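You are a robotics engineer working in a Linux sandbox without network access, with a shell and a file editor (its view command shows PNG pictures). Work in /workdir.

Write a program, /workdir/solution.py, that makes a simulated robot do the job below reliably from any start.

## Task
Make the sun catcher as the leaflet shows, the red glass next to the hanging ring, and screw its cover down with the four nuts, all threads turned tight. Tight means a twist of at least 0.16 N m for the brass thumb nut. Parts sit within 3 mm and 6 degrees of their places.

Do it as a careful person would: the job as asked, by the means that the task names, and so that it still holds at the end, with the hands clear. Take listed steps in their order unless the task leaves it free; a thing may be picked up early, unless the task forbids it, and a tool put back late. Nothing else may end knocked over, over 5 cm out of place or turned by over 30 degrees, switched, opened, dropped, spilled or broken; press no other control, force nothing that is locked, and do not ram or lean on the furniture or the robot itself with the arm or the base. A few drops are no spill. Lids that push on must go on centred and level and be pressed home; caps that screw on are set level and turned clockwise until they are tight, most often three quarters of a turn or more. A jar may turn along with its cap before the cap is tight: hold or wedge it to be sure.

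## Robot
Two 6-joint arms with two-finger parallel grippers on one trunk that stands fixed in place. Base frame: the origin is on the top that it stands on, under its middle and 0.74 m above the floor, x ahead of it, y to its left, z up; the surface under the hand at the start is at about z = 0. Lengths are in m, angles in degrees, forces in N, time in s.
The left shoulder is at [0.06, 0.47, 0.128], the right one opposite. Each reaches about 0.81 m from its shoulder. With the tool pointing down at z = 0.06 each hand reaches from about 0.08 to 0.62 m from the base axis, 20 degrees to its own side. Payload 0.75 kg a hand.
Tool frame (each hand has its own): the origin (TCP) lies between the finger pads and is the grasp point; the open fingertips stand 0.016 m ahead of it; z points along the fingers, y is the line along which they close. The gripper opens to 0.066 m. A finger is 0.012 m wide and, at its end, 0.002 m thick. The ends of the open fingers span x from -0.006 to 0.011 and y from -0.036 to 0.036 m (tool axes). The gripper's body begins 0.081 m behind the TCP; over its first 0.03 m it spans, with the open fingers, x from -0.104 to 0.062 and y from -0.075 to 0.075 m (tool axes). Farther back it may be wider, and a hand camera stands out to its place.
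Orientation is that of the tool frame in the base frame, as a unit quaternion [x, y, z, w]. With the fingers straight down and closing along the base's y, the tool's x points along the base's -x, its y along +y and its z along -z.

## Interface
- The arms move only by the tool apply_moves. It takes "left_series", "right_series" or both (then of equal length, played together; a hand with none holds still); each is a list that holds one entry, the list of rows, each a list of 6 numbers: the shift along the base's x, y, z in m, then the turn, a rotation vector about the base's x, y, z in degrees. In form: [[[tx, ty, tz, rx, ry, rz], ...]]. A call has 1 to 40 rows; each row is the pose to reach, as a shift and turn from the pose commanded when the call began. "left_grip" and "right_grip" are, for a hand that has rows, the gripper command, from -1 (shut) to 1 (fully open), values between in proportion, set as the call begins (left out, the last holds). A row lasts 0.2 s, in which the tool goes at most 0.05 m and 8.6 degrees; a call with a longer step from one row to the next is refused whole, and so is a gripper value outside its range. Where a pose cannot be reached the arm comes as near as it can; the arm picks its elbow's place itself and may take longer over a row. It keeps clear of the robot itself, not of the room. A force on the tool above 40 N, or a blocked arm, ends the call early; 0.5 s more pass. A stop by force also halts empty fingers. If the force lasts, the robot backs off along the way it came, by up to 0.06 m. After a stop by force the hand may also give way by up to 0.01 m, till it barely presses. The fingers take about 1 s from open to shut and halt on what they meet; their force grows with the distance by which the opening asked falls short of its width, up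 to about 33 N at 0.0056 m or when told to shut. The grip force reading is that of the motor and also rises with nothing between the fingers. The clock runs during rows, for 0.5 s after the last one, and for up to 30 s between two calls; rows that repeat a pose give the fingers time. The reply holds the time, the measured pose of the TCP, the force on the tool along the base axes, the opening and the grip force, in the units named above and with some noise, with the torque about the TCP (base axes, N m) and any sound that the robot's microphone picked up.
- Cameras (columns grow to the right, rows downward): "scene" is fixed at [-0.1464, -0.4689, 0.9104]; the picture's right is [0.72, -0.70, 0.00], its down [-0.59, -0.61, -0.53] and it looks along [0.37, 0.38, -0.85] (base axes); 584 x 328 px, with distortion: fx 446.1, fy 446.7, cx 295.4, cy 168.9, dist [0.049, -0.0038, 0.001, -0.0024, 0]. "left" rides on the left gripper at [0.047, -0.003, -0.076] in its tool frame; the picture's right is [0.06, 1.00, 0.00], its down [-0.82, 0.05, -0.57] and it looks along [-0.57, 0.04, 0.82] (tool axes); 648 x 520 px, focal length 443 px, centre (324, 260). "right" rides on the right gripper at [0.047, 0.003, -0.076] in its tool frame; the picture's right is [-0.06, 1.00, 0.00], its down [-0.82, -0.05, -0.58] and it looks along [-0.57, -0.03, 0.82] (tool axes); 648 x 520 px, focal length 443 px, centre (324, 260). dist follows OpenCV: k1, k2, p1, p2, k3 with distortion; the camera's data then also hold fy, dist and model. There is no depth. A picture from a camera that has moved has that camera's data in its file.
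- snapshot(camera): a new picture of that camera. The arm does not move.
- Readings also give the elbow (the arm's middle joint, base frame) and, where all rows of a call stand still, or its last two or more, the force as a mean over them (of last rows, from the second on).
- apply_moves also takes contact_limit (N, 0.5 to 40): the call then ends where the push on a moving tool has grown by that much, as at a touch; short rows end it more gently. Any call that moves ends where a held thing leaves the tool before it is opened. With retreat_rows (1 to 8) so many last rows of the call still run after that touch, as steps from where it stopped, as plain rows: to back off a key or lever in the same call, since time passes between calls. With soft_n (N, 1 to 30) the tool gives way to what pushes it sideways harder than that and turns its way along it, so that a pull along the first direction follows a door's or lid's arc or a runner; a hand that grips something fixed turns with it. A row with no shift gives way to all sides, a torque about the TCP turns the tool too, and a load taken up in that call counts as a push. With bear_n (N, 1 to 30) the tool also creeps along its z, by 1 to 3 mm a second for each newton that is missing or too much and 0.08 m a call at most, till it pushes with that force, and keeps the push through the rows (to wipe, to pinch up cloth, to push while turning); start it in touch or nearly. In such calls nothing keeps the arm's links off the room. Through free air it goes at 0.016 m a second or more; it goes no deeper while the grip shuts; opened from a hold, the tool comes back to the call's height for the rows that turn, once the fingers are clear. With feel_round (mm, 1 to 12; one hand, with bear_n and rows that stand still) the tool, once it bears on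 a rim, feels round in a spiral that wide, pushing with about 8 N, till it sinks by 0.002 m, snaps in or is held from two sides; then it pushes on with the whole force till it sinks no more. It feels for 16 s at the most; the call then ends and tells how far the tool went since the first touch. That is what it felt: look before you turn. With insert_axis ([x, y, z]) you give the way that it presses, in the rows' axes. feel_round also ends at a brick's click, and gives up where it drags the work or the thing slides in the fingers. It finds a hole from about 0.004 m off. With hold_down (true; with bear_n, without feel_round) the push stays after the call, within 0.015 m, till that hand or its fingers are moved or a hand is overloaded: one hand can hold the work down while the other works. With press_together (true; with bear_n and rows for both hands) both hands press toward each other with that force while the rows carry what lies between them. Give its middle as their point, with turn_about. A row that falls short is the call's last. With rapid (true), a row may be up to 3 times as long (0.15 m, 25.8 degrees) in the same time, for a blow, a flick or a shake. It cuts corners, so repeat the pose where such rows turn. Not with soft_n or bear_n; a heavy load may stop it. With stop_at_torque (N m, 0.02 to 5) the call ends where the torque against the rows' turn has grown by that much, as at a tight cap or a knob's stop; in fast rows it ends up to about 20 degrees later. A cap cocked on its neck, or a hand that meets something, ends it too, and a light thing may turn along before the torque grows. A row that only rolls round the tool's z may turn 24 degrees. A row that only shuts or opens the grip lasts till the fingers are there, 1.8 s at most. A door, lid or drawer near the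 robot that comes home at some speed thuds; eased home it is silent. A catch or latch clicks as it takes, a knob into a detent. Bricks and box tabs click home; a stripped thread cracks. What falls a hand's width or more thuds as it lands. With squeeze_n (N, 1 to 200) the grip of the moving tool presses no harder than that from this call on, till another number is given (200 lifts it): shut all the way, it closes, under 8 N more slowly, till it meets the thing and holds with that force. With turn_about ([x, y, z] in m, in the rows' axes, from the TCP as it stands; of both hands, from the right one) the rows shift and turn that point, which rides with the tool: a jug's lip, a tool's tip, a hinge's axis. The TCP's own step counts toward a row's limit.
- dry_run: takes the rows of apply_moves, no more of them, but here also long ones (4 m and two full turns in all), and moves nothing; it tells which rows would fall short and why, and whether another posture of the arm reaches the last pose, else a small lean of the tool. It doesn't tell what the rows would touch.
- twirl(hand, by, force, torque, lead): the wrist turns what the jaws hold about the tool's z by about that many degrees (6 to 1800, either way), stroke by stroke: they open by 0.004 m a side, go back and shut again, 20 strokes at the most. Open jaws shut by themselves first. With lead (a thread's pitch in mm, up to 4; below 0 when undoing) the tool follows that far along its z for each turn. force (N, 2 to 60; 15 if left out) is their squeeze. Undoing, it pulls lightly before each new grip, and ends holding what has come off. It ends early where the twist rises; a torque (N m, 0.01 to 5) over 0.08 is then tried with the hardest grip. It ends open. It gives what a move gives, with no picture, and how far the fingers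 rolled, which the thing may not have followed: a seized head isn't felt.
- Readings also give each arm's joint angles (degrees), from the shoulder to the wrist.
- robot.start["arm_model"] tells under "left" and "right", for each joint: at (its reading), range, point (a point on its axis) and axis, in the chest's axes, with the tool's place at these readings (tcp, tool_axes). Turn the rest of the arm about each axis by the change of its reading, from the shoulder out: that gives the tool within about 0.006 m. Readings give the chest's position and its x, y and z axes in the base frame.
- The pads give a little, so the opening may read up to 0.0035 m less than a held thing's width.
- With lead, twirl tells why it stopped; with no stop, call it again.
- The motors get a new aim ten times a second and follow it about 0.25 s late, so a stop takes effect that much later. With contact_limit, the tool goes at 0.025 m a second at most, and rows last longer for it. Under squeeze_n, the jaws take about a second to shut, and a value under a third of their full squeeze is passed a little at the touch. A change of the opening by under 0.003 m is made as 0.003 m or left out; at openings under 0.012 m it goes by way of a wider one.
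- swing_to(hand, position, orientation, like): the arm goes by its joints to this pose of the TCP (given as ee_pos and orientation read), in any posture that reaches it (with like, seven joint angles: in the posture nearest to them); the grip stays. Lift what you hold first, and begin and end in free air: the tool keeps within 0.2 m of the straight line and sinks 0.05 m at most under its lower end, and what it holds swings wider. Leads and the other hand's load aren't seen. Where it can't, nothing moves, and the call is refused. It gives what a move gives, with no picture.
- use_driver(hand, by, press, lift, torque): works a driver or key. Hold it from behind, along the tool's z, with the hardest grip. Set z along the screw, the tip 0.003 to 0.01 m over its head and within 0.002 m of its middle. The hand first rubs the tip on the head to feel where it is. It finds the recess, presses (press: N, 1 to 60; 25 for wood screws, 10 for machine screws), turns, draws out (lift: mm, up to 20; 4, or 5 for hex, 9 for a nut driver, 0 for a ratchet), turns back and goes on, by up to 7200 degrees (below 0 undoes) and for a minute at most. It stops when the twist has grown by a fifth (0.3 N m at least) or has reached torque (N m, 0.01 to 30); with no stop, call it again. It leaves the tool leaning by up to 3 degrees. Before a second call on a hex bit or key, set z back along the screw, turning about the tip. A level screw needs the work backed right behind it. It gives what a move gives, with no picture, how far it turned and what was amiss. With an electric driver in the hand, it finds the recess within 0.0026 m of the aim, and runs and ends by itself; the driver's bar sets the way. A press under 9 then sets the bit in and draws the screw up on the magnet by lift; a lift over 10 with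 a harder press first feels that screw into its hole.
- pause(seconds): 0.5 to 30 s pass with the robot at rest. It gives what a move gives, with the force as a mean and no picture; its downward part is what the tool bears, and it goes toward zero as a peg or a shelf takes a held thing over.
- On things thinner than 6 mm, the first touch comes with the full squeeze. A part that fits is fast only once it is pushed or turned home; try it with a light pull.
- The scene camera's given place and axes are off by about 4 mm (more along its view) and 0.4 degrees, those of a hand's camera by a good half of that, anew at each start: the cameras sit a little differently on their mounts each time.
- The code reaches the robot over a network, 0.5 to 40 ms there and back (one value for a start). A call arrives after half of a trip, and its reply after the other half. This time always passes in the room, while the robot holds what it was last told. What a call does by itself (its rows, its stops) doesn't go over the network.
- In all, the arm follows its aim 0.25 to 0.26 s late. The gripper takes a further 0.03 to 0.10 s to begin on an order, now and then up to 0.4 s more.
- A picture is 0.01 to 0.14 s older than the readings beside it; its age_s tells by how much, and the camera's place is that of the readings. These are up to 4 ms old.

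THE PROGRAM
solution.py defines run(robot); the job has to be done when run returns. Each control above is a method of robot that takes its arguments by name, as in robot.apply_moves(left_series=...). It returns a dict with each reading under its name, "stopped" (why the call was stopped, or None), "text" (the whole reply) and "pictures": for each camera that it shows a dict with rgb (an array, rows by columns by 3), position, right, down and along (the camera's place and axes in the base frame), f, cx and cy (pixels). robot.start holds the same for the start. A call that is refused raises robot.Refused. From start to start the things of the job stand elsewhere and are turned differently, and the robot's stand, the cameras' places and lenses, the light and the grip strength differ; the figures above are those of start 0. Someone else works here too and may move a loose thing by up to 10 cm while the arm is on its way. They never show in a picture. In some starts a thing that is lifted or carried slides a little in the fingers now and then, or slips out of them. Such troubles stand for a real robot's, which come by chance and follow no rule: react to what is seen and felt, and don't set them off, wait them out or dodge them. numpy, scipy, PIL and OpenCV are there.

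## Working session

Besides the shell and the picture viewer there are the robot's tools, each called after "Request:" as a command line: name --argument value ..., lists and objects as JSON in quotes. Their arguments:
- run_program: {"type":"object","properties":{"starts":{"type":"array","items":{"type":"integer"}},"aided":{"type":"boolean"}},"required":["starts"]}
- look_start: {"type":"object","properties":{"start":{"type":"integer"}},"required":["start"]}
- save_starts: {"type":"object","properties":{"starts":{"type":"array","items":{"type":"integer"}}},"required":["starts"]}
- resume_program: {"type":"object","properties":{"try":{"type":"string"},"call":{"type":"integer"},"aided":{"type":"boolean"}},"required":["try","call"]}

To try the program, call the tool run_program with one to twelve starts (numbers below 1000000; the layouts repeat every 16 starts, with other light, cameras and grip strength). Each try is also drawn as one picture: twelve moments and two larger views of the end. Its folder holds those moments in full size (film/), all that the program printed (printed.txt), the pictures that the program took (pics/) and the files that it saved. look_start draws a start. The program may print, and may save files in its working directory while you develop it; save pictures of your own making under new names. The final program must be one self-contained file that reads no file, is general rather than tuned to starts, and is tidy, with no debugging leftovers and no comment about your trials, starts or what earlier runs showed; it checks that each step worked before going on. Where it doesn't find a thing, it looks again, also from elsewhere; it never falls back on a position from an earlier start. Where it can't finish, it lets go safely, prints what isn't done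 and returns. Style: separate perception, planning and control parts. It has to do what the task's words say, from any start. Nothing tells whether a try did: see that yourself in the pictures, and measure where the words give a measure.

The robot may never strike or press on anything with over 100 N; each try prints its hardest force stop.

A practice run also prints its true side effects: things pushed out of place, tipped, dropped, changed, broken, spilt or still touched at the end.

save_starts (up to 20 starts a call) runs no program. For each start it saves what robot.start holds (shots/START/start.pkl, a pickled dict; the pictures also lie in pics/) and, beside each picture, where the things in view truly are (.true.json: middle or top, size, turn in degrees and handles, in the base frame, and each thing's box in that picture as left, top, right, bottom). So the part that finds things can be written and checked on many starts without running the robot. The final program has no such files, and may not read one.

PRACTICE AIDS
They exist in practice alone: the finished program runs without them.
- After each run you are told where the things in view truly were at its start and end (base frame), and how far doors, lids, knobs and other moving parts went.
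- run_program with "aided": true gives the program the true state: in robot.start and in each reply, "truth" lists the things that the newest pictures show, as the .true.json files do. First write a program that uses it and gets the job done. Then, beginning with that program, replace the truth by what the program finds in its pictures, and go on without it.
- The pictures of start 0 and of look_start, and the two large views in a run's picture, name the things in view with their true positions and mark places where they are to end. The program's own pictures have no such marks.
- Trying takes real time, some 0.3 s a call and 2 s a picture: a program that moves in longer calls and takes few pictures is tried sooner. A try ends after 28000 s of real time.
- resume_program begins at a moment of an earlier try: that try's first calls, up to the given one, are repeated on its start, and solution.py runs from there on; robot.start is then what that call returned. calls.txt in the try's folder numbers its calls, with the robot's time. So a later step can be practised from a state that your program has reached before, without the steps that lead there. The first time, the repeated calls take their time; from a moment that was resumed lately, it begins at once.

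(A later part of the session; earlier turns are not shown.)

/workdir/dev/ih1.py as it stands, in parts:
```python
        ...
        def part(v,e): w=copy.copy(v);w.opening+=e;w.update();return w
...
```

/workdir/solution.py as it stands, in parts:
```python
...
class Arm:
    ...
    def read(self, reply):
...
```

Request:
run_program --starts '[212,213,214,215,216,217,218,219,220,221,222,223]'

```text
start 212: the program ran to its end; ended at 1563 s after 1042 calls; force stops 0; side effects: none; picture: runs/033_start212/film.png
truly, at the start (base frame, m): round pocket frame middle [0.341, 0.007, 0.02], turned -95.0 degrees; amber glass sun middle [0.294, -0.276, 0.017], turned -87.0 degrees; orange glass wedge middle [0.381, -0.146, 0.017], turned 138.0 degrees; red glass wedge middle [0.414, -0.234, 0.017], turned 3.0 degrees; red glass wedge middle [0.036, -0.169, 0.009], turned 93.0 degrees; orange glass wedge middle [0.479, -0.238, 0.016], turned -89.0 degrees; green glass wedge middle [0.201, -0.153, 0.012], turned -30.0 degrees; blue glass wedge middle [0.427, -0.314, 0.017], turned -35.0 degrees; blue glass wedge middle [0.272, -0.34, 0.017], turned -6.0 degrees; green glass wedge middle [0.461, -0.16, 0.017], turned 150.0 degrees; fretted cover middle [0.377, 0.289, 0.023], turned -94.0 degrees; brass thumb nut middle [0.191, 0.329, 0.007], turned 155.0 degrees; brass thumb nut middle [0.058, 0.275, 0.007], turned -47.0 degrees; brass thumb nut middle [0.088, 0.228, 0.007], turned -21.0 degrees; brass thumb nut middle [0.107, 0.164, 0.007], turned 71.0 degrees; slab glass board middle [0.349, -0.242, 0.004], turned -89.0 degrees
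truly, at the end (base frame, m): round pocket frame middle [0.332, 0.015, 0.02], turned -103.0 degrees; amber glass sun middle [0.322, 0.018, 0.012], turned -125.0 degrees; orange glass wedge middle [0.351, 0.06, 0.012], turned 55.0 degrees; red glass wedge middle [0.372, 0.026, 0.012], turned 10.0 degrees; red glass wedge middle [0.363, -0.012, 0.012], turned -35.0 degrees; orange glass wedge middle [0.33, -0.034, 0.012], turned -80.0 degrees; green glass wedge middle [0.292, -0.025, 0.012], turned -125.0 degrees; blue glass wedge middle [0.27, 0.009, 0.012], turned -170.0 degrees; blue glass wedge middle [0.28, 0.047, 0.012], turned 146.0 degrees; green glass wedge middle [0.313, 0.069, 0.012], turned 100.0 degrees; fretted cover middle [0.322, 0.018, 0.024], turned -103.0 degrees; brass thumb nut middle [0.391, 0.062, 0.033], turned -6.0 degrees; brass thumb nut middle [0.366, -0.053, 0.033], turned 102.0 degrees; brass thumb nut middle [0.251, -0.027, 0.033], turned -63.0 degrees; brass thumb nut middle [0.277, 0.088, 0.034], turned 32.0 degrees; fretwork board middle [0.349, 0.291, 0.01], turned -94.0 degrees
put the green glass in pocket 6: the right arm was stopped: stopped in row 6 (right hand): the held thing left the tool; the commanded pose is now the measured one
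The sun catcher is assembled and its nuts are tight.

start 213: the program ran to its end; ended at 1480 s after 1019 calls; force stops 0; side effects: none; picture: runs/033_start213/film.png
truly, at the start (base frame, m): round pocket frame middle [0.279, 0.011, 0.02], turned -95.0 degrees; amber glass sun middle [0.33, -0.359, 0.016], turned -102.0 degrees; orange glass wedge middle [0.3, -0.138, 0.015], turned -77.0 degrees; red glass wedge middle [0.417, -0.272, 0.017], turned 10.0 degrees; red glass wedge middle [0.165, -0.169, 0.009], turned -36.0 degrees; orange glass wedge middle [0.478, -0.288, 0.012], turned 89.0 degrees; green glass wedge middle [0.149, -0.242, 0.009], turned -174.0 degrees; blue glass wedge middle [0.338, -0.258, 0.017], turned 112.0 degrees; blue glass wedge middle [0.102, -0.331, 0.009], turned 177.0 degrees; green glass wedge middle [0.479, -0.171, 0.012], turned -105.0 degrees; fretted cover middle [0.377, 0.263, 0.023], turned -94.0 degrees; brass thumb nut middle [0.06, 0.26, 0.007], turned -23.0 degrees; brass thumb nut middle [0.161, 0.22, 0.007], turned -142.0 degrees; brass thumb nut middle [0.157, 0.151, 0.007], turned 118.0 degrees; fretwork board middle [0.349, 0.265, 0.01], turned -94.0 degrees; sun catcher leaflet middle [0.626, -0.02, 0.133], turned -91.0 degrees
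truly, at the end (base frame, m): round pocket frame middle [0.277, 0.032, 0.02], turned -105.0 degrees; amber glass sun middle [0.266, 0.035, 0.012], turned -128.0 degrees; orange glass wedge middle [0.298, 0.076, 0.012], turned 52.0 degrees; red glass wedge middle [0.307, 0.003, 0.012], turned -38.0 degrees; red glass wedge middle [0.317, 0.042, 0.012], turned 8.0 degrees; orange glass wedge middle [0.272, -0.017, 0.012], turned -83.0 degrees; green glass wedge middle [0.26, 0.086, 0.012], turned 98.0 degrees; blue glass wedge middle [0.225, 0.066, 0.012], turned 142.0 degrees; blue glass wedge middle [0.215, 0.028, 0.012], turned -173.0 degrees; green glass wedge middle [0.235, -0.006, 0.012], turned -127.0 degrees; fretted cover middle [0.267, 0.036, 0.024], turned -105.0 degrees; brass thumb nut middle [0.308, -0.037, 0.033], turned -168.0 degrees; brass thumb nut middle [0.225, 0.107, 0.034], turned -42.0 degrees; brass thumb nut middle [0.194, -0.006, 0.033], turned 139.0 degrees; brass thumb nut middle [0.338, 0.076, 0.033], turned -1.0 degrees; fretwork board middle [0.348, 0.266, 0.01], turned -95.0 degrees
put the red glass in pocket 1: the part is no longer where it was
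The sun catcher is assembled and its nuts are tight.

start 214: the program ran to its end; ended at 1475 s after 987 calls; force stops 0; side effects: none; picture: runs/033_start214/film.png
truly, at the start (base frame, m): round pocket frame middle [0.332, -0.031, 0.02], turned -85.0 degrees; amber glass sun middle [0.335, -0.37, 0.017], turned -80.0 degrees; orange glass wedge middle [0.322, -0.178, 0.013], turned -144.0 degrees; red glass wedge middle [0.444, -0.392, 0.017], turned 135.0 degrees; red glass wedge middle [0.063, -0.232, 0.009], turned -143.0 degrees; orange glass wedge middle [0.419, -0.3, 0.017], turned -2.0 degrees; green glass wedge middle [0.229, -0.21, 0.017], turned -179.0 degrees; blue glass wedge middle [0.335, -0.3, 0.017], turned 168.0 degrees; blue glass wedge middle [0.276, -0.325, 0.017], turned -169.0 degrees; green glass wedge middle [0.439, -0.212, 0.017], turned 36.0 degrees; fretted cover middle [0.384, 0.241, 0.023], turned -91.0 degrees; brass thumb nut middle [0.19, 0.294, 0.007], turned -168.0 degrees; brass thumb nut middle [0.231, 0.241, 0.015], turned 162.0 degrees; brass thumb nut middle [0.129, 0.152, 0.007], turned 159.0 degrees; brass thumb nut middle [0.186, 0.153, 0.007], turned 167.0 degrees; slab glass board middle [0.335, -0.3, 0.004], turned -90.0 degrees
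truly, at the end (base frame, m): round pocket frame middle [0.326, -0.025, 0.02], turned -91.0 degrees; amber glass sun middle [0.315, -0.024, 0.012], turned -114.0 degrees; orange glass wedge middle [0.336, 0.023, 0.012], turned 66.0 degrees; red glass wedge middle [0.363, -0.045, 0.012], turned -24.0 degrees; red glass wedge middle [0.363, -0.005, 0.012], turned 21.0 degrees; orange glass wedge middle [0.334, -0.072, 0.012], turned -69.0 degrees; green glass wedge middle [0.297, 0.024, 0.012], turned 111.0 degrees; blue glass wedge middle [0.267, -0.043, 0.012], turned -159.0 degrees; blue glass wedge middle [0.268, -0.004, 0.012], turned 157.0 degrees; green glass wedge middle [0.294, -0.072, 0.012], turned -114.0 degrees; fretted cover middle [0.315, -0.024, 0.024], turned -91.0 degrees; brass thumb nut middle [0.373, -0.084, 0.033], turned 65.0 degrees; brass thumb nut middle [0.258, 0.036, 0.034], turned -156.0 degrees; brass thumb nut middle [0.255, -0.082, 0.033], turned -99.0 degrees; brass thumb nut middle [0.375, 0.033, 0.033], turned 50.0 degrees; slab glass board middle [0.335, -0.3, 0.004], turned -90.0 degrees
The sun catcher is assembled and its nuts are tight.

start 215: the program ran to its end; ended at 1642 s after 1158 calls; force stops 0; side effects: none; picture: runs/033_start215/film.png
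truly, at the start (base frame, m): round pocket frame middle [0.306, -0.039, 0.02], turned -169.0 degrees; amber glass sun middle [0.272, -0.397, 0.017], turned 34.0 degrees; orange glass wedge middle [0.356, -0.281, 0.017], turned -88.0 degrees; red glass wedge middle [0.427, -0.288, 0.013], turned -5.0 degrees; red glass wedge middle [0.063, -0.249, 0.009], turned 43.0 degrees; orange glass wedge middle [0.406, -0.414, 0.015], turned -106.0 degrees; green glass wedge middle [0.143, -0.194, 0.013], turned -39.0 degrees; blue glass wedge middle [0.285, -0.3, 0.017], turned 168.0 degrees; blue glass wedge middle [0.203, -0.356, 0.017], turned 172.0 degrees; green glass wedge middle [0.405, -0.218, 0.017], turned -18.0 degrees; fretted cover middle [0.313, 0.21, 0.023], turned -90.0 degrees; brass thumb nut middle [0.052, 0.283, 0.007], turned -65.0 degrees; brass thumb nut middle [0.098, 0.26, 0.007], turned 161.0 degrees; brass thumb nut middle [0.091, 0.161, 0.007], turned 26.0 degrees; brass thumb nut middle [0.177, 0.129, 0.015], turned -90.0 degrees; fretwork board middle [0.285, 0.21, 0.01], turned -90.0 degrees
truly, at the end (base frame, m): round pocket frame middle [0.3, -0.059, 0.02], turned 150.0 degrees; amber glass sun middle [0.306, -0.05, 0.012], turned -8.0 degrees; orange glass wedge middle [0.337, -0.091, 0.012], turned -53.0 degrees; red glass wedge middle [0.299, -0.101, 0.012], turned -98.0 degrees; red glass wedge middle [0.265, -0.081, 0.012], turned -143.0 degrees; orange glass wedge middle [0.255, -0.042, 0.012], turned 172.0 degrees; green glass wedge middle [0.274, -0.009, 0.012], turned 127.0 degrees; blue glass wedge middle [0.347, -0.019, 0.012], turned 37.0 degrees; blue glass wedge middle [0.313, 0.002, 0.012], turned 82.0 degrees; green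 glass wedge middle [0.357, -0.057, 0.012], turned -8.0 degrees; fretted cover middle [0.306, -0.049, 0.024], turned -120.0 degrees; brass thumb nut middle [0.225, -0.07, 0.034], turned -155.0 degrees; brass thumb nut middle [0.285, 0.031, 0.034], turned 127.0 degrees; brass thumb nut middle [0.386, -0.029, 0.033], turned -84.0 degrees; brass thumb nut middle [0.327, -0.13, 0.033], turned 27.0 degrees; slab glass board middle [0.285, -0.3, 0.004], turned -90.0 degrees
tighten the nut on stud 1: the nut was not where it was expected
The sun catcher is assembled and its nuts are tight.

start 216: the program ran to its end; ended at 1573 s after 1109 calls; force stops 0; side effects: none; picture: runs/033_start216/film.png
truly, at the start (base frame, m): round pocket frame middle [0.348, 0.008, 0.02], turned -86.0 degrees; amber glass sun middle [0.319, -0.357, 0.017], turned -15.0 degrees; orange glass wedge middle [0.323, -0.178, 0.017], turned 46.0 degrees; red glass wedge middle [0.475, -0.352, 0.014], turned 179.0 degrees; red glass wedge middle [0.124, -0.134, 0.009], turned -100.0 degrees; orange glass wedge middle [0.425, -0.277, 0.017], turned -2.0 degrees; green glass wedge middle [0.135, -0.239, 0.009], turned 36.0 degrees; blue glass wedge middle [0.341, -0.277, 0.017], turned 168.0 degrees; blue glass wedge middle [0.161, -0.352, 0.009], turned -131.0 degrees; green glass wedge middle [0.41, -0.174, 0.017], turned -80.0 degrees; fretted cover middle [0.387, 0.251, 0.023], turned -89.0 degrees; brass thumb nut middle [0.093, 0.309, 0.007], turned -12.0 degrees; brass thumb nut middle [0.177, 0.218, 0.007], turned -105.0 degrees; brass thumb nut middle [0.253, 0.167, 0.015], turned -89.0 degrees; fretwork board middle [0.359, 0.25, 0.01], turned -89.0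 degrees; sun catcher leaflet middle [0.626, 0.005, 0.133], turned -87.0 degrees
truly, at the end (base frame, m): round pocket frame middle [0.327, 0.019, 0.02], turned -109.0 degrees; amber glass sun middle [0.317, 0.022, 0.012], turned 49.0 degrees; orange glass wedge middle [0.351, 0.062, 0.012], turned 48.0 degrees; red glass wedge middle [0.356, -0.011, 0.012], turned -42.0 degrees; red glass wedge middle [0.368, 0.025, 0.012], turned 3.0 degrees; orange glass wedge middle [0.32, -0.03, 0.012], turned -86.0 degrees; green glass wedge middle [0.282, -0.016, 0.012], turned -132.0 degrees; blue glass wedge middle [0.278, 0.057, 0.012], turned 139.0 degrees; blue glass wedge middle [0.265, 0.019, 0.012], turned -176.0 degrees; green glass wedge middle [0.314, 0.073, 0.012], turned 94.0 degrees; fretted cover middle [0.316, 0.023, 0.024], turned -109.0 degrees; brass thumb nut middle [0.353, -0.052, 0.033], turned 40.0 degrees; brass thumb nut middle [0.28, 0.097, 0.034], turned -75.0 degrees; brass thumb nut middle [0.242, -0.014, 0.033], turned 173.0 degrees; brass thumb nut middle [0.391, 0.059, 0.033], turned 108.0 degrees; slab glass board middle [0.341, -0.277, 0.004], turned -90.0 degrees
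put the sun: the part is no longer where it was
The sun catcher is assembled and its nuts are tight.

start 217: the program ran to its end; ended at 1820 s after 1263 calls; force stops 0; side effects: none; picture: runs/033_start217/film.png
truly, at the start (base frame, m): round pocket frame middle [0.286, 0.023, 0.02], turned -86.0 degrees; amber glass sun middle [0.328, -0.363, 0.015], turned -82.0 degrees; orange glass wedge middle [0.337, -0.179, 0.017], turned -13.0 degrees; red glass wedge middle [0.452, -0.353, 0.017], turned 76.0 degrees; red glass wedge middle [0.163, -0.137, 0.009], turned 161.0 degrees; orange glass wedge middle [0.417, -0.253, 0.017], turned -5.0 degrees; green glass wedge middle [0.248, -0.236, 0.017], turned -104.0 degrees; blue glass wedge middle [0.333, -0.249, 0.017], turned 165.0 degrees; blue glass wedge middle [0.203, -0.351, 0.017], turned -133.0 degrees; green glass wedge middle [0.475, -0.241, 0.013], turned 154.0 degrees; fretted cover middle [0.377, 0.253, 0.023], turned -92.0 degrees; brass thumb nut middle [0.227, 0.351, 0.015], turned 98.0 degrees; brass thumb nut middle [0.103, 0.269, 0.007], turned -59.0 degrees; brass thumb nut middle [0.122, 0.188, 0.007], turned 15.0 degrees; brass thumb nut middle [0.207, 0.179, 0.008], turned -117.0 degrees; slab glass board middle [0.333, -0.249, 0.004], turned -93.0 degrees
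truly, at the end (base frame, m): round pocket frame middle [0.288, 0.027, 0.02], turned -103.0 degrees; amber glass sun middle [0.277, 0.029, 0.012], turned -126.0 degrees; orange glass wedge middle [0.308, 0.072, 0.012], turned 54.0 degrees; red glass wedge middle [0.32, -0.001, 0.012], turned -36.0 degrees; red glass wedge middle [0.328, 0.037, 0.012], turned 9.0 degrees; orange glass wedge middle [0.286, -0.022, 0.012], turned -81.0 degrees; green glass wedge middle [0.269, 0.08, 0.012], turned 99.0 degrees; blue glass wedge middle [0.236, 0.059, 0.012], turned 145.0 degrees; blue glass wedge middle [0.227, 0.021, 0.012], turned -171.0 degrees; green glass wedge middle [0.248, -0.012, 0.012], turned -126.0 degrees; fretted cover middle [0.278, 0.03, 0.024], turned -103.0 degrees; brass thumb nut middle [0.234, 0.1, 0.034], turned 122.0 degrees; brass thumb nut middle [0.322, -0.041, 0.033], turned -167.0 degrees; brass thumb nut middle [0.207, -0.015, 0.033], turned -56.0 degrees; brass thumb nut middle [0.348, 0.073, 0.033], turned -27.0 degrees; slab glass board middle [0.333, -0.249, 0.004], turned -93.0 degrees
put the green glass in pocket 3: the right arm was stopped: stopped in row 5 (right hand): the held thing left the tool; the commanded pose is now the measured one
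put the green glass in pocket 3: the right arm was stopped: stopped in row 5 (right hand): the held thing left the tool; the commanded pose is now the measured one
put the nut on stud 1: the left arm was stopped: stopped in row 6 (left hand): the held thing left the tool; the commanded pose is now the measured one
put the nut on stud 1: it is not seen in its place
put the nut on stud 1: the left arm was stopped: out of reach
put the nut on stud 2: the left arm was stopped: stopped in row 7 (left hand): the held thing left the tool; the commanded pose is now the measured one
The sun catcher is assembled and its nuts are tight.

start 218: the program ran to its end; ended at 1549 s after 1049 calls; force stops 0; side effects: none; picture: runs/033_start218/film.png
truly, at the start (base frame, m): round pocket frame middle [0.342, 0.002, 0.02], turned 167.0 degrees; amber glass sun middle [0.321, -0.356, 0.017], turned 56.0 degrees; orange glass wedge middle [0.337, -0.213, 0.017], turned 94.0 degrees; red glass wedge middle [0.403, -0.325, 0.017], turned -14.0 degrees; red glass wedge middle [0.163, -0.129, 0.009], turned 151.0 degrees; orange glass wedge middle [0.473, -0.284, 0.017], turned -139.0 degrees; green glass wedge middle [0.229, -0.264, 0.017], turned 20.0 degrees; blue glass wedge middle [0.352, -0.275, 0.017], turned 162.0 degrees; blue glass wedge middle [0.193, -0.34, 0.009], turned -91.0 degrees; green glass wedge middle [0.425, -0.202, 0.017], turned -141.0 degrees; fretted cover middle [0.376, 0.254, 0.023], turned -88.0 degrees; brass thumb nut middle [0.233, 0.362, 0.009], turned 142.0 degrees; brass thumb nut middle [0.173, 0.154, 0.007], turned -121.0 degrees; slab glass board middle [0.352, -0.275, 0.004], turned -96.0 degrees; fretwork board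 middle [0.348, 0.253, 0.01], turned -88.0 degrees; sun catcher leaflet middle [0.622, 0.067, 0.133], turned -91.0 degrees
truly, at the end (base frame, m): round pocket frame middle [0.31, 0.006, 0.02], turned 134.0 degrees; amber glass sun middle [0.317, 0.013, 0.012], turned -23.0 degrees; orange glass wedge middle [0.337, -0.035, 0.012], turned -68.0 degrees; red glass wedge middle [0.27, -0.006, 0.012], turned -158.0 degrees; red glass wedge middle [0.297, -0.035, 0.012], turned -113.0 degrees; orange glass wedge middle [0.269, 0.033, 0.012], turned 157.0 degrees; green glass wedge middle [0.298, 0.06, 0.012], turned 112.0 degrees; blue glass wedge middle [0.366, 0.031, 0.012], turned 22.0 degrees; blue glass wedge middle [0.338, 0.06, 0.012], turned 67.0 degrees; green glass wedge middle [0.365, -0.008, 0.012], turned -23.0 degrees; fretted cover middle [0.317, 0.014, 0.024], turned -136.0 degrees; brass thumb nut middle [0.4, 0.012, 0.033], turned 37.0 degrees; brass thumb nut middle [0.234, 0.014, 0.034], turned -4.0 degrees; brass thumb nut middle [0.318, 0.096, 0.034], turned 179.0 degrees; brass thumb nut middle [0.316, -0.07, 0.033], turned 29.0 degrees; slab glass board middle [0.352, -0.275, 0.004], turned -96.0 degrees
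tighten the nut on stud 2: the nut was not where it was expected
The sun catcher is assembled and its nuts are tight.

start 219: the program ran to its end; ended at 1550 s after 1041 calls; force stops 0; side effects: none; picture: runs/033_start219/film.png
truly, at the start (base frame, m): round pocket frame middle [0.302, 0.007, 0.02], turned -91.0 degrees; amber glass sun middle [0.324, -0.327, 0.017], turned 168.0 degrees; orange glass wedge middle [0.359, -0.18, 0.017], turned -99.0 degrees; red glass wedge middle [0.442, -0.35, 0.017], turned 47.0 degrees; red glass wedge middle [0.194, -0.173, 0.013], turned 180.0 degrees; orange glass wedge middle [0.483, -0.272, 0.012], turned 151.0 degrees; green glass wedge middle [0.112, -0.202, 0.009], turned -77.0 degrees; blue glass wedge middle [0.396, -0.276, 0.017], turned -64.0 degrees; blue glass wedge middle [0.265, -0.309, 0.017], turned -1.0 degrees; green glass wedge middle [0.421, -0.134, 0.014], turned 85.0 degrees; fretted cover middle [0.36, 0.227, 0.023], turned -90.0 degrees; brass thumb nut middle [0.145, 0.375, 0.007], turned -155.0 degrees; brass thumb nut middle [0.134, 0.257, 0.007], turned 10.0 degrees; brass thumb nut middle [0.216, 0.16, 0.015], turned -150.0 degrees; brass thumb nut middle [0.165, 0.14, 0.007], turned -36.0 degrees; slab glass board middle [0.335, -0.25, 0.004], turned -90.0 degrees
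truly, at the end (base frame, m): round pocket frame middle [0.294, 0.023, 0.02], turned -99.0 degrees; amber glass sun middle [0.284, 0.024, 0.012], turned 149.0 degrees; orange glass wedge middle [0.31, 0.068, 0.012], turned 59.0 degrees; red glass wedge middle [0.328, -0.003, 0.012], turned -31.0 degrees; red glass wedge middle [0.334, 0.037, 0.012], turned 14.0 degrees; orange glass wedge middle [0.296, -0.026, 0.012], turned -76.0 degrees; green glass wedge middle [0.258, -0.02, 0.012], turned -121.0 degrees; blue glass wedge middle [0.24, 0.052, 0.012], turned 149.0 degrees; blue glass wedge middle [0.234, 0.012, 0.012], turned -166.0 degrees; green glass wedge middle [0.272, 0.074, 0.012], turned 104.0 degrees; fretted cover middle [0.283, 0.025, 0.024], turned -99.0 degrees; brass thumb nut middle [0.333, -0.042, 0.033], turned 0.0 degrees; brass thumb nut middle [0.217, -0.025, 0.033], turned -52.0 degrees; brass thumb nut middle [0.235, 0.091, 0.034], turned -71.0 degrees; brass thumb nut middle [0.351, 0.074, 0.033], turned -35.0 degrees; slab glass board middle [0.335, -0.25, 0.004], turned -90.0 degrees
The sun catcher is assembled and its nuts are tight.

start 220: the program ran to its end; ended at 1452 s after 1009 calls; force stops 0; side effects: none; picture: runs/033_start220/film.png
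truly, at the start (base frame, m): round pocket frame middle [0.324, 0.028, 0.02], turned -98.0 degrees; amber glass sun middle [0.335, -0.349, 0.017], turned -11.0 degrees; orange glass wedge middle [0.342, -0.173, 0.017], turned 28.0 degrees; red glass wedge middle [0.453, -0.243, 0.017], turned -89.0 degrees; red glass wedge middle [0.104, -0.167, 0.009], turned 129.0 degrees; orange glass wedge middle [0.48, -0.316, 0.009], turned 176.0 degrees; green glass wedge middle [0.241, -0.131, 0.014], turned 113.0 degrees; blue glass wedge middle [0.335, -0.25, 0.017], turned 168.0 degrees; blue glass wedge middle [0.079, -0.342, 0.009], turned 107.0 degrees; green glass wedge middle [0.45, -0.161, 0.017], turned -19.0 degrees; fretted cover middle [0.38, 0.265, 0.023], turned -94.0 degrees; brass thumb nut middle [0.243, 0.367, 0.015], turned 156.0 degrees; brass thumb nut middle [0.076, 0.283, 0.007], turned 142.0 degrees; brass thumb nut middle [0.113, 0.166, 0.007], turned 66.0 degrees; fretwork board middle [0.352, 0.267, 0.01], turned -94.0 degrees; slab glass board middle [0.335, -0.25, 0.004], turned -90.0 degrees
truly, at the end (base frame, m): round pocket frame middle [0.316, 0.058, 0.02], turned -100.0 degrees; amber glass sun middle [0.305, 0.06, 0.012], turned -32.0 degrees; orange glass wedge middle [0.333, 0.104, 0.012], turned 58.0 degrees; red glass wedge middle [0.355, 0.071, 0.012], turned 12.0 degrees; red glass wedge middle [0.348, 0.032, 0.012], turned -32.0 degrees; orange glass wedge middle [0.316, 0.009, 0.012], turned -77.0 degrees; green glass wedge middle [0.294, 0.11, 0.012], turned 103.0 degrees; blue glass wedge middle [0.261, 0.088, 0.012], turned 148.0 degrees; blue glass wedge middle [0.254, 0.049, 0.012], turned -167.0 degrees; green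 glass wedge middle [0.278, 0.016, 0.012], turned -122.0 degrees; fretted cover middle [0.305, 0.06, 0.024], turned -100.0 degrees; brass thumb nut middle [0.353, -0.008, 0.033], turned -33.0 degrees; brass thumb nut middle [0.257, 0.127, 0.034], turned 171.0 degrees; brass thumb nut middle [0.238, 0.011, 0.033], turned 9.0 degrees; brass thumb nut middle [0.373, 0.108, 0.033], turned -90.0 degrees; slab glass board middle [0.335, -0.25, 0.004], turned -90.0 degrees
put the red glass in pocket 8: the part is no longer where it was
The sun catcher is assembled and its nuts are tight.

start 221: the program ran to its end; ended at 1753 s after 1254 calls; force stops 0; side effects: none; picture: runs/033_start221/film.png
truly, at the start (base frame, m): round pocket frame middle [0.29, 0.006, 0.02], turned 178.0 degrees; amber glass sun middle [0.322, -0.364, 0.015], turned -45.0 degrees; orange glass wedge middle [0.311, -0.152, 0.017], turned -131.0 degrees; red glass wedge middle [0.412, -0.369, 0.014], turned -123.0 degrees; red glass wedge middle [0.187, -0.274, 0.012], turned 31.0 degrees; orange glass wedge middle [0.445, -0.242, 0.017], turned -71.0 degrees; green glass wedge middle [0.109, -0.175, 0.009], turned 124.0 degrees; blue glass wedge middle [0.329, -0.222, 0.017], turned -44.0 degrees; blue glass wedge middle [0.08, -0.323, 0.009], turned 123.0 degrees; green glass wedge middle [0.434, -0.187, 0.017], turned -87.0 degrees; fretted cover middle [0.368, 0.252, 0.023], turned -88.0 degrees; brass thumb nut middle [0.214, 0.262, 0.015], turned -38.0 degrees; brass thumb nut middle [0.233, 0.22, 0.015], turned -88.0 degrees; brass thumb nut middle [0.105, 0.159, 0.007], turned -89.0 degrees; fretwork board middle [0.34, 0.251, 0.01], turned -88.0 degrees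; sun catcher leaflet middle [0.603, -0.005, 0.133], turned -91.0 degrees
truly, at the end (base frame, m): round pocket frame middle [0.287, 0.02, 0.02], turned 157.0 degrees; amber glass sun middle [0.291, 0.03, 0.012], turned -92.0 degrees; orange glass wedge middle [0.326, -0.008, 0.012], turned -46.0 degrees; red glass wedge middle [0.254, -0.007, 0.012], turned -136.0 degrees; red glass wedge middle [0.29, -0.022, 0.012], turned -91.0 degrees; orange glass wedge middle [0.239, 0.03, 0.012], turned 179.0 degrees; green glass wedge middle [0.342, 0.029, 0.012], turned 0.0 degrees; blue glass wedge middle [0.328, 0.065, 0.012], turned 44.0 degrees; blue glass wedge middle [0.292, 0.081, 0.012], turned 89.0 degrees; green glass wedge middle [0.255, 0.067, 0.012], turned 134.0 degrees; fretted cover middle [0.291, 0.03, 0.024], turned -114.0 degrees; brass thumb nut middle [0.368, 0.061, 0.033], turned -53.0 degrees; brass thumb nut middle [0.261, 0.107, 0.033], turned -20.0 degrees; brass thumb nut middle [0.321, -0.047, 0.033], turned 74.0 degrees; brass thumb nut middle [0.214, 0.0, 0.034], turned 8.0 degrees; fretwork board middle [0.34, 0.251, 0.01], turned -88.0 degrees
put the blue glass in pocket 4: the left arm was stopped: stopped in row 6 (left hand): the held thing left the tool; the commanded pose is now the measured one
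The sun catcher is assembled and its nuts are tight.

start 222: the program ran to its end; ended at 1565 s after 1093 calls; force stops 0; side effects: none; picture: runs/033_start222/film.png
truly, at the start (base frame, m): round pocket frame middle [0.262, 0.01, 0.02], turned -94.0 degrees; amber glass sun middle [0.292, -0.347, 0.017], turned -87.0 degrees; orange glass wedge middle [0.281, -0.161, 0.017], turned -11.0 degrees; red glass wedge middle [0.419, -0.325, 0.015], turned 59.0 degrees; red glass wedge middle [0.114, -0.167, 0.009], turned 143.0 degrees; orange glass wedge middle [0.369, -0.25, 0.017], turned -2.0 degrees; green glass wedge middle [0.2, -0.137, 0.015], turned 157.0 degrees; blue glass wedge middle [0.298, -0.286, 0.017], turned -54.0 degrees; blue glass wedge middle [0.201, -0.32, 0.017], turned 5.0 degrees; green glass wedge middle [0.392, -0.141, 0.016], turned 33.0 degrees; fretted cover middle [0.33, 0.248, 0.023], turned -85.0 degrees; brass thumb nut middle [0.067, 0.333, 0.007], turned 47.0 degrees; brass thumb nut middle [0.071, 0.195, 0.007], turned 48.0 degrees; brass thumb nut middle [0.202, 0.155, 0.015], turned -85.0 degrees; sun catcher leaflet middle [0.564, -0.011, 0.133], turned -90.0 degrees; slab glass board middle [0.285, -0.25, 0.004], turned -90.0 degrees
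truly, at the end (base frame, m): round pocket frame middle [0.265, 0.01, 0.02], turned -106.0 degrees; amber glass sun middle [0.255, 0.013, 0.012], turned -128.0 degrees; orange glass wedge middle [0.287, 0.054, 0.012], turned 52.0 degrees; red glass wedge middle [0.295, -0.019, 0.012], turned -38.0 degrees; red glass wedge middle [0.307, 0.02, 0.012], turned 7.0 degrees; orange glass wedge middle [0.261, -0.038, 0.012], turned -83.0 degrees; green glass wedge middle [0.223, -0.028, 0.012], turned -129.0 degrees; blue glass wedge middle [0.204, 0.007, 0.012], turned -173.0 degrees; blue glass wedge middle [0.215, 0.045, 0.012], turned 142.0 degrees; green glass wedge middle [0.249, 0.064, 0.012], turned 97.0 degrees; fretted cover middle [0.256, 0.013, 0.024], turned -106.0 degrees; brass thumb nut middle [0.296, -0.06, 0.033], turned 46.0 degrees; brass thumb nut middle [0.183, -0.027, 0.033], turned 179.0 degrees; brass thumb nut middle [0.215, 0.086, 0.034], turned 5.0 degrees; brass thumb nut middle [0.328, 0.053, 0.033], turned 139.0 degrees; fretwork board middle [0.301, 0.247, 0.01], turned -86.0 degrees
tighten the nut on stud 1: the twist stays under 0.12 N m
The sun catcher is assembled and its nuts are tight.

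start 223: the program ran to its end; ended at 1765 s after 1278 calls; force stops 0; side effects: none; picture: runs/033_start223/film.png
truly, at the start (base frame, m): round pocket frame middle [0.314, 0.005, 0.02], turned -90.0 degrees; amber glass sun middle [0.381, -0.32, 0.017], turned 90.0 degrees; orange glass wedge middle [0.475, -0.298, 0.012], turned 102.0 degrees; red glass wedge middle [0.287, -0.136, 0.017], turned 109.0 degrees; red glass wedge middle [0.238, -0.212, 0.017], turned -14.0 degrees; orange glass wedge middle [0.412, -0.242, 0.017], turned 1.0 degrees; green glass wedge middle [0.135, -0.112, 0.009], turned 59.0 degrees; blue glass wedge middle [0.329, -0.246, 0.017], turned 171.0 degrees; blue glass wedge middle [0.145, -0.313, 0.009], turned 44.0 degrees; green glass wedge middle [0.448, -0.169, 0.017], turned -80.0 degrees; fretted cover middle [0.382, 0.235, 0.023], turned -98.0 degrees; brass thumb nut middle [0.158, 0.298, 0.007], turned 4.0 degrees; brass thumb nut middle [0.163, 0.215, 0.007], turned -42.0 degrees; brass thumb nut middle [0.127, 0.154, 0.007], turned -120.0 degrees; fretwork board middle [0.354, 0.239, 0.01], turned -98.0 degrees; slab glass board middle [0.329, -0.246, 0.004], turned -87.0 degrees
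truly, at the end (base frame, m): round pocket frame middle [0.311, 0.017, 0.02], turned -113.0 degrees; amber glass sun middle [0.301, 0.021, 0.012], turned 44.0 degrees; orange glass wedge middle [0.3, -0.031, 0.012], turned -90.0 degrees; red glass wedge middle [0.353, 0.021, 0.012], turned -1.0 degrees; red glass wedge middle [0.337, -0.015, 0.012], turned -45.0 degrees; orange glass wedge middle [0.338, 0.058, 0.012], turned 44.0 degrees; green glass wedge middle [0.302, 0.073, 0.012], turned 89.0 degrees; blue glass wedge middle [0.264, 0.058, 0.012], turned 134.0 degrees; blue glass wedge middle [0.249, 0.021, 0.012], turned 179.0 degrees; green glass wedge middle [0.264, -0.015, 0.012], turned -136.0 degrees; fretted cover middle [0.301, 0.021, 0.024], turned -113.0 degrees; brass thumb nut middle [0.332, -0.056, 0.033], turned -21.0 degrees; brass thumb nut middle [0.27, 0.098, 0.034], turned 47.0 degrees; brass thumb nut middle [0.224, -0.01, 0.033], turned -147.0 degrees; brass thumb nut middle [0.378, 0.052, 0.033], turned 111.0 degrees; slab glass board middle [0.329, -0.246, 0.004], turned -87.0 degrees
put the nut on stud 2: the nut is cocked on its stud
The sun catcher is assembled and its nuts are tight.
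```

```bash
cd /workdir
python - <<'EOF'
import numpy as np
# start: frame x y yaw | sun | red red orange orange green green blue blue | cover | 4 nuts (x y)
T={212:"332 15 -103|322 18 -125|372 26 10,363 -12 -35,351 60 55,330 -34 -80,292 -25 -125,313 69 100,270 9 -170,280 47 146|322 18 -103|391 62,366 -53,251 -27,277 88",
213:"277 32 -105|266 35 -128|307 3 -38,317 42 8,298 76 52,272 -17 -83,260 86 98,235 -6 -127,225 66 142,215 28 -173|267 36 -105|308 -37,225 107,194 -6,338 76",
214:"326 -25 -91|315 -24 -114|363 -45 -24,363 -5 21,336 23 66,334 -72 -69,297 24 111,294 -72 -114,267 -43 -159,268 -4 157|315 -24 -91|373 -84,258 36,255 -82,375 33",
215:"300 -59 150|306 -50 -8|299 -101 -98,265 -81 -143,337 -91 -53,255 -42 172,274 -9 127,357 -57 -8,347 -19 37,313 2 82|306 -49 -120|225 -70,285 31,386 -29,327 -130",
216:"327 19 -109|317 22 49|356 -11 -42,368 25 3,351 62 48,320 -30 -86,282 -16 -132,314 73 94,278 57 139,265 19 -176|316 23 -109|353 -52,280 97,242 -14,391 59",
217:"288 27 -103|277 29 -126|320 -1 -36,328 37 9,308 72 54,286 -22 -81,269 80 99,248 -12 -126,236 59 145,227 21 -171|278 30 -103|234 100,322 -41,207 -15,348 73",
218:"310 6 134|317 13 -23|270 -6 -158,297 -35 -113,337 -35 -68,269 33 157,298 60 112,365 -8 -23,366 31 22,338 60 67|317 14 -136|400 12,234 14,318 96,316 -70",
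219:"294 23 -99|284 24 149|328 -3 -31,334 37 14,310 68 59,296 -26 -76,258 -20 -121,272 74 104,240 52 149,234 12 -166|283 25 -99|333 -42,217 -25,235 91,351 74",
220:"316 58 -100|305 60 -32|355 71 12,348 32 -32,333 104 58,316 9 -77,294 110 103,278 16 -122,261 88 148,254 49 -167|305 60 -100|353 -8,257 127,238 11,373 108",
221:"287 20 157|291 30 -92|254 -7 -136,290 -22 -91,326 -8 -46,239 30 179,342 29 0,255 67 134,328 65 44,292 81 89|291 30 -114|368 61,261 107,321 -47,214 0",
222:"265 10 -106|255 13 -128|295 -19 -38,307 20 7,287 54 52,261 -38 -83,223 -28 -129,249 64 97,204 7 -173,215 45 142|256 13 -106|296 -60,183 -27,215 86,328 53",
223:"311 17 -113|301 21 44|353 21 -1,337 -15 -45,300 -31 -90,338 58 44,302 73 89,264 -15 -136,264 58 134,249 21 179|301 21 -113|332 -56,270 98,224 -10,378 52"}
w=lambda a,p=360:(a+p/2)%p-p/2
h=lambda a:np.array([np.cos(np.radians(a)),np.sin(np.radians(a))])
for k,s in T.items():
    F,S,W,C,N=[np.array([[float(x) for x in r.split()] for r in part.split(',')]) for part in s.split('|')]
    ring=F[0,2]+90;c=F[0,:2]-10.5*h(ring);d=[np.linalg.norm(S[0,:2]-c),np.linalg.norm(C[0,:2]-c)];a=[w(S[0,2]-ring-22.5,45),w(C[0,2]-ring,90)]
    for i,p in enumerate(W):
        want=ring+np.sign(w(p[2]-ring))*(22.5+45*(i//2));d.append(np.linalg.norm(p[:2]-c-51.5*h(want)));a.append(w(p[2]-want))
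    d+=[min(np.linalg.norm(p-c-83*h(ring+45+90*j)) for p in N) for j in range(4)]
    print(k,'worst %.1f mm %.1f deg'%(max(d),max(np.abs(a))))
EOF
md5sum solution.py runs/033_start223/solution.py
```

```text
212 worst 1.3 mm 1.5 deg
213 worst 1.7 mm 0.5 deg
214 worst 1.1 mm 0.5 deg
215 worst 1.4 mm 0.5 deg
216 worst 1.2 mm 0.5 deg
217 worst 1.0 mm 0.5 deg
218 worst 1.6 mm 0.5 deg
219 worst 1.5 mm 0.5 deg
220 worst 1.4 mm 0.5 deg
221 worst 1.5 mm 1.5 deg
222 worst 1.6 mm 0.5 deg
223 worst 1.2 mm 0.5 deg
63584b10f39d380c2b47d46d339276ed  solution.py
63584b10f39d380c2b47d46d339276ed  runs/033_start223/solution.py
```

View /workdir/runs/033_start217/film.png

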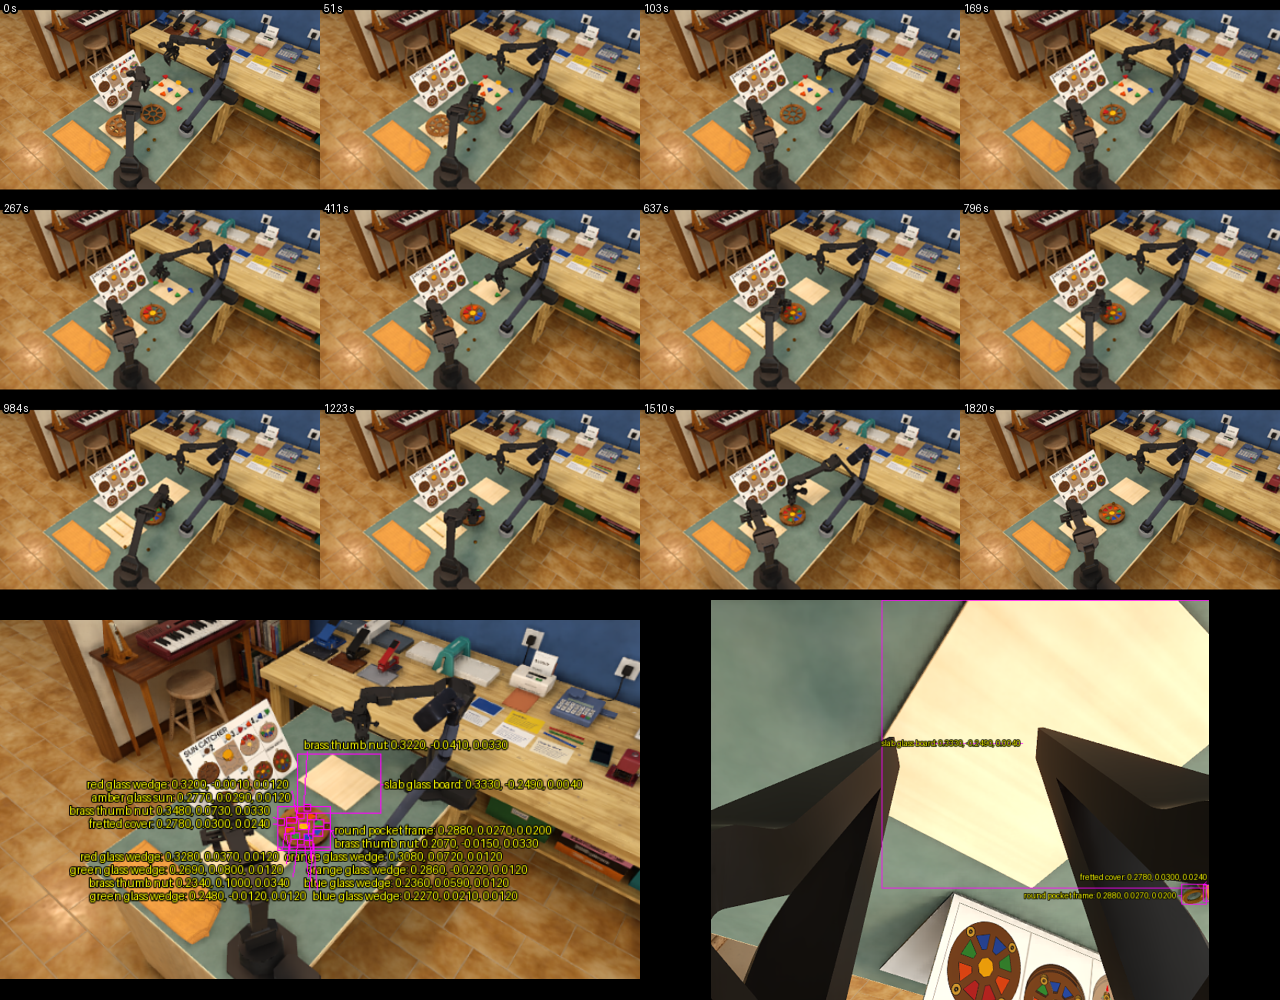

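View /workdir/runs/033_start215/film.png

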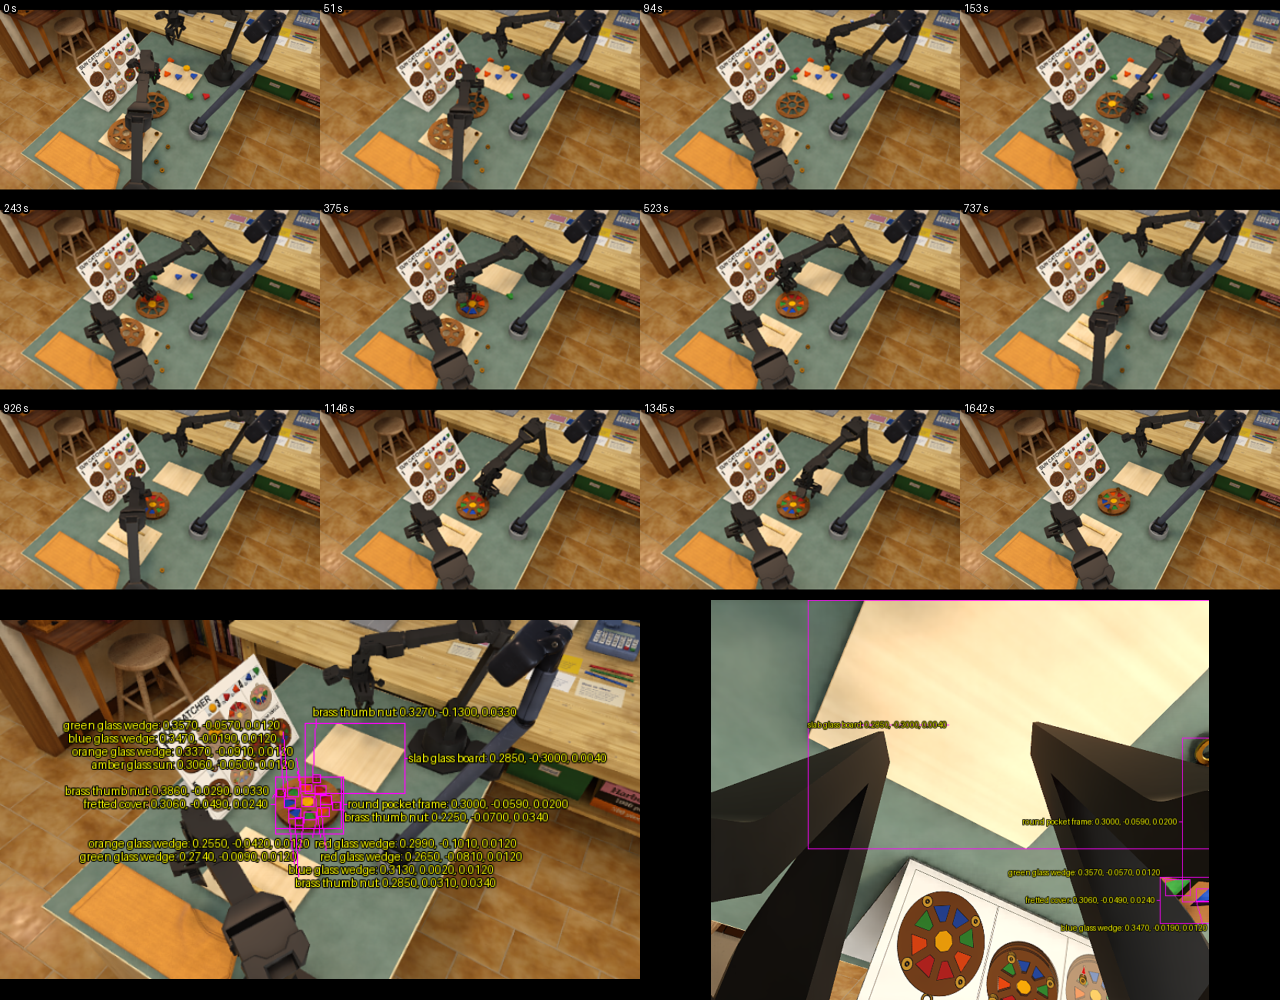

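```bash
cd /workdir && md5sum solution.py dev/sol_033.py && python3 -c "import ast;ast.parse(open('solution.py').read());print('parses')" && wc -l solution.py && grep -nE "open\(|pickle|np\.load|imread|imwrite|\.save\(|truth|json" solution.py; echo '--- prints'; grep -n "print(" solution.py; echo '--- dirs'; ls -t | head -30
```

```text
63584b10f39d380c2b47d46d339276ed  solution.py
63584b10f39d380c2b47d46d339276ed  dev/sol_033.py
parses
2357 solution.py
--- prints
2314:                print(f"{name}: it is not seen in its place")
2316:                print(f"{name}: {trouble}")
2346:        print("Not done: " + "; ".join(missing + loose) if missing or loose else "The sun catcher is assembled and its nuts are tight.")
2354:        print(f"Giving up at this step: {step}")
--- dirs
runs
dev
solution.py
shots
src
pics
start0
```

```bash
cd /workdir && ls runs | tail -5; d=$(ls -d runs/*033* 2>/dev/null); echo "$d"; for f in $(find $d -name printed.txt | sort); do echo "== $f"; cat $f | cut -c1-200 | head -20; done
```

```text
033_start219
033_start220
033_start221
033_start222
033_start223
runs/033_start212
runs/033_start213
runs/033_start214
runs/033_start215
runs/033_start216
runs/033_start217
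runs/033_start218
runs/033_start219
runs/033_start220
runs/033_start221
runs/033_start222
runs/033_start223
== runs/033_start212/printed.txt
put the green glass in pocket 6: the right arm was stopped: stopped in row 6 (right hand): the held thing left the tool; the commanded pose is now the measured one
The sun catcher is assembled and its nuts are tight.
== runs/033_start213/printed.txt
put the red glass in pocket 1: the part is no longer where it was
The sun catcher is assembled and its nuts are tight.
== runs/033_start214/printed.txt
The sun catcher is assembled and its nuts are tight.
== runs/033_start215/printed.txt
tighten the nut on stud 1: the nut was not where it was expected
The sun catcher is assembled and its nuts are tight.
== runs/033_start216/printed.txt
put the sun: the part is no longer where it was
The sun catcher is assembled and its nuts are tight.
== runs/033_start217/printed.txt
put the green glass in pocket 3: the right arm was stopped: stopped in row 5 (right hand): the held thing left the tool; the commanded pose is now the measured one
put the green glass in pocket 3: the right arm was stopped: stopped in row 5 (right hand): the held thing left the tool; the commanded pose is now the measured one
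put the nut on stud 1: the left arm was stopped: stopped in row 6 (left hand): the held thing left the tool; the commanded pose is now the measured one
put the nut on stud 1: it is not seen in its place
put the nut on stud 1: the left arm was stopped: out of reach
put the nut on stud 2: the left arm was stopped: stopped in row 7 (left hand): the held thing left the tool; the commanded pose is now the measured one
The sun catcher is assembled and its nuts are tight.
== runs/033_start218/printed.txt
tighten the nut on stud 2: the nut was not where it was expected
The sun catcher is assembled and its nuts are tight.
== runs/033_start219/printed.txt
The sun catcher is assembled and its nuts are tight.
== runs/033_start220/printed.txt
put the red glass in pocket 8: the part is no longer where it was
The sun catcher is assembled and its nuts are tight.
== runs/033_start221/printed.txt
put the blue glass in pocket 4: the left arm was stopped: stopped in row 6 (left hand): the held thing left the tool; the commanded pose is now the measured one
The sun catcher is assembled and its nuts are tight.
== runs/033_start222/printed.txt
tighten the nut on stud 1: the twist stays under 0.12 N m
The sun catcher is assembled and its nuts are tight.
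== runs/033_start223/printed.txt
put the nut on stud 2: the nut is cocked on its stud
The sun catcher is assembled and its nuts are tight.
```

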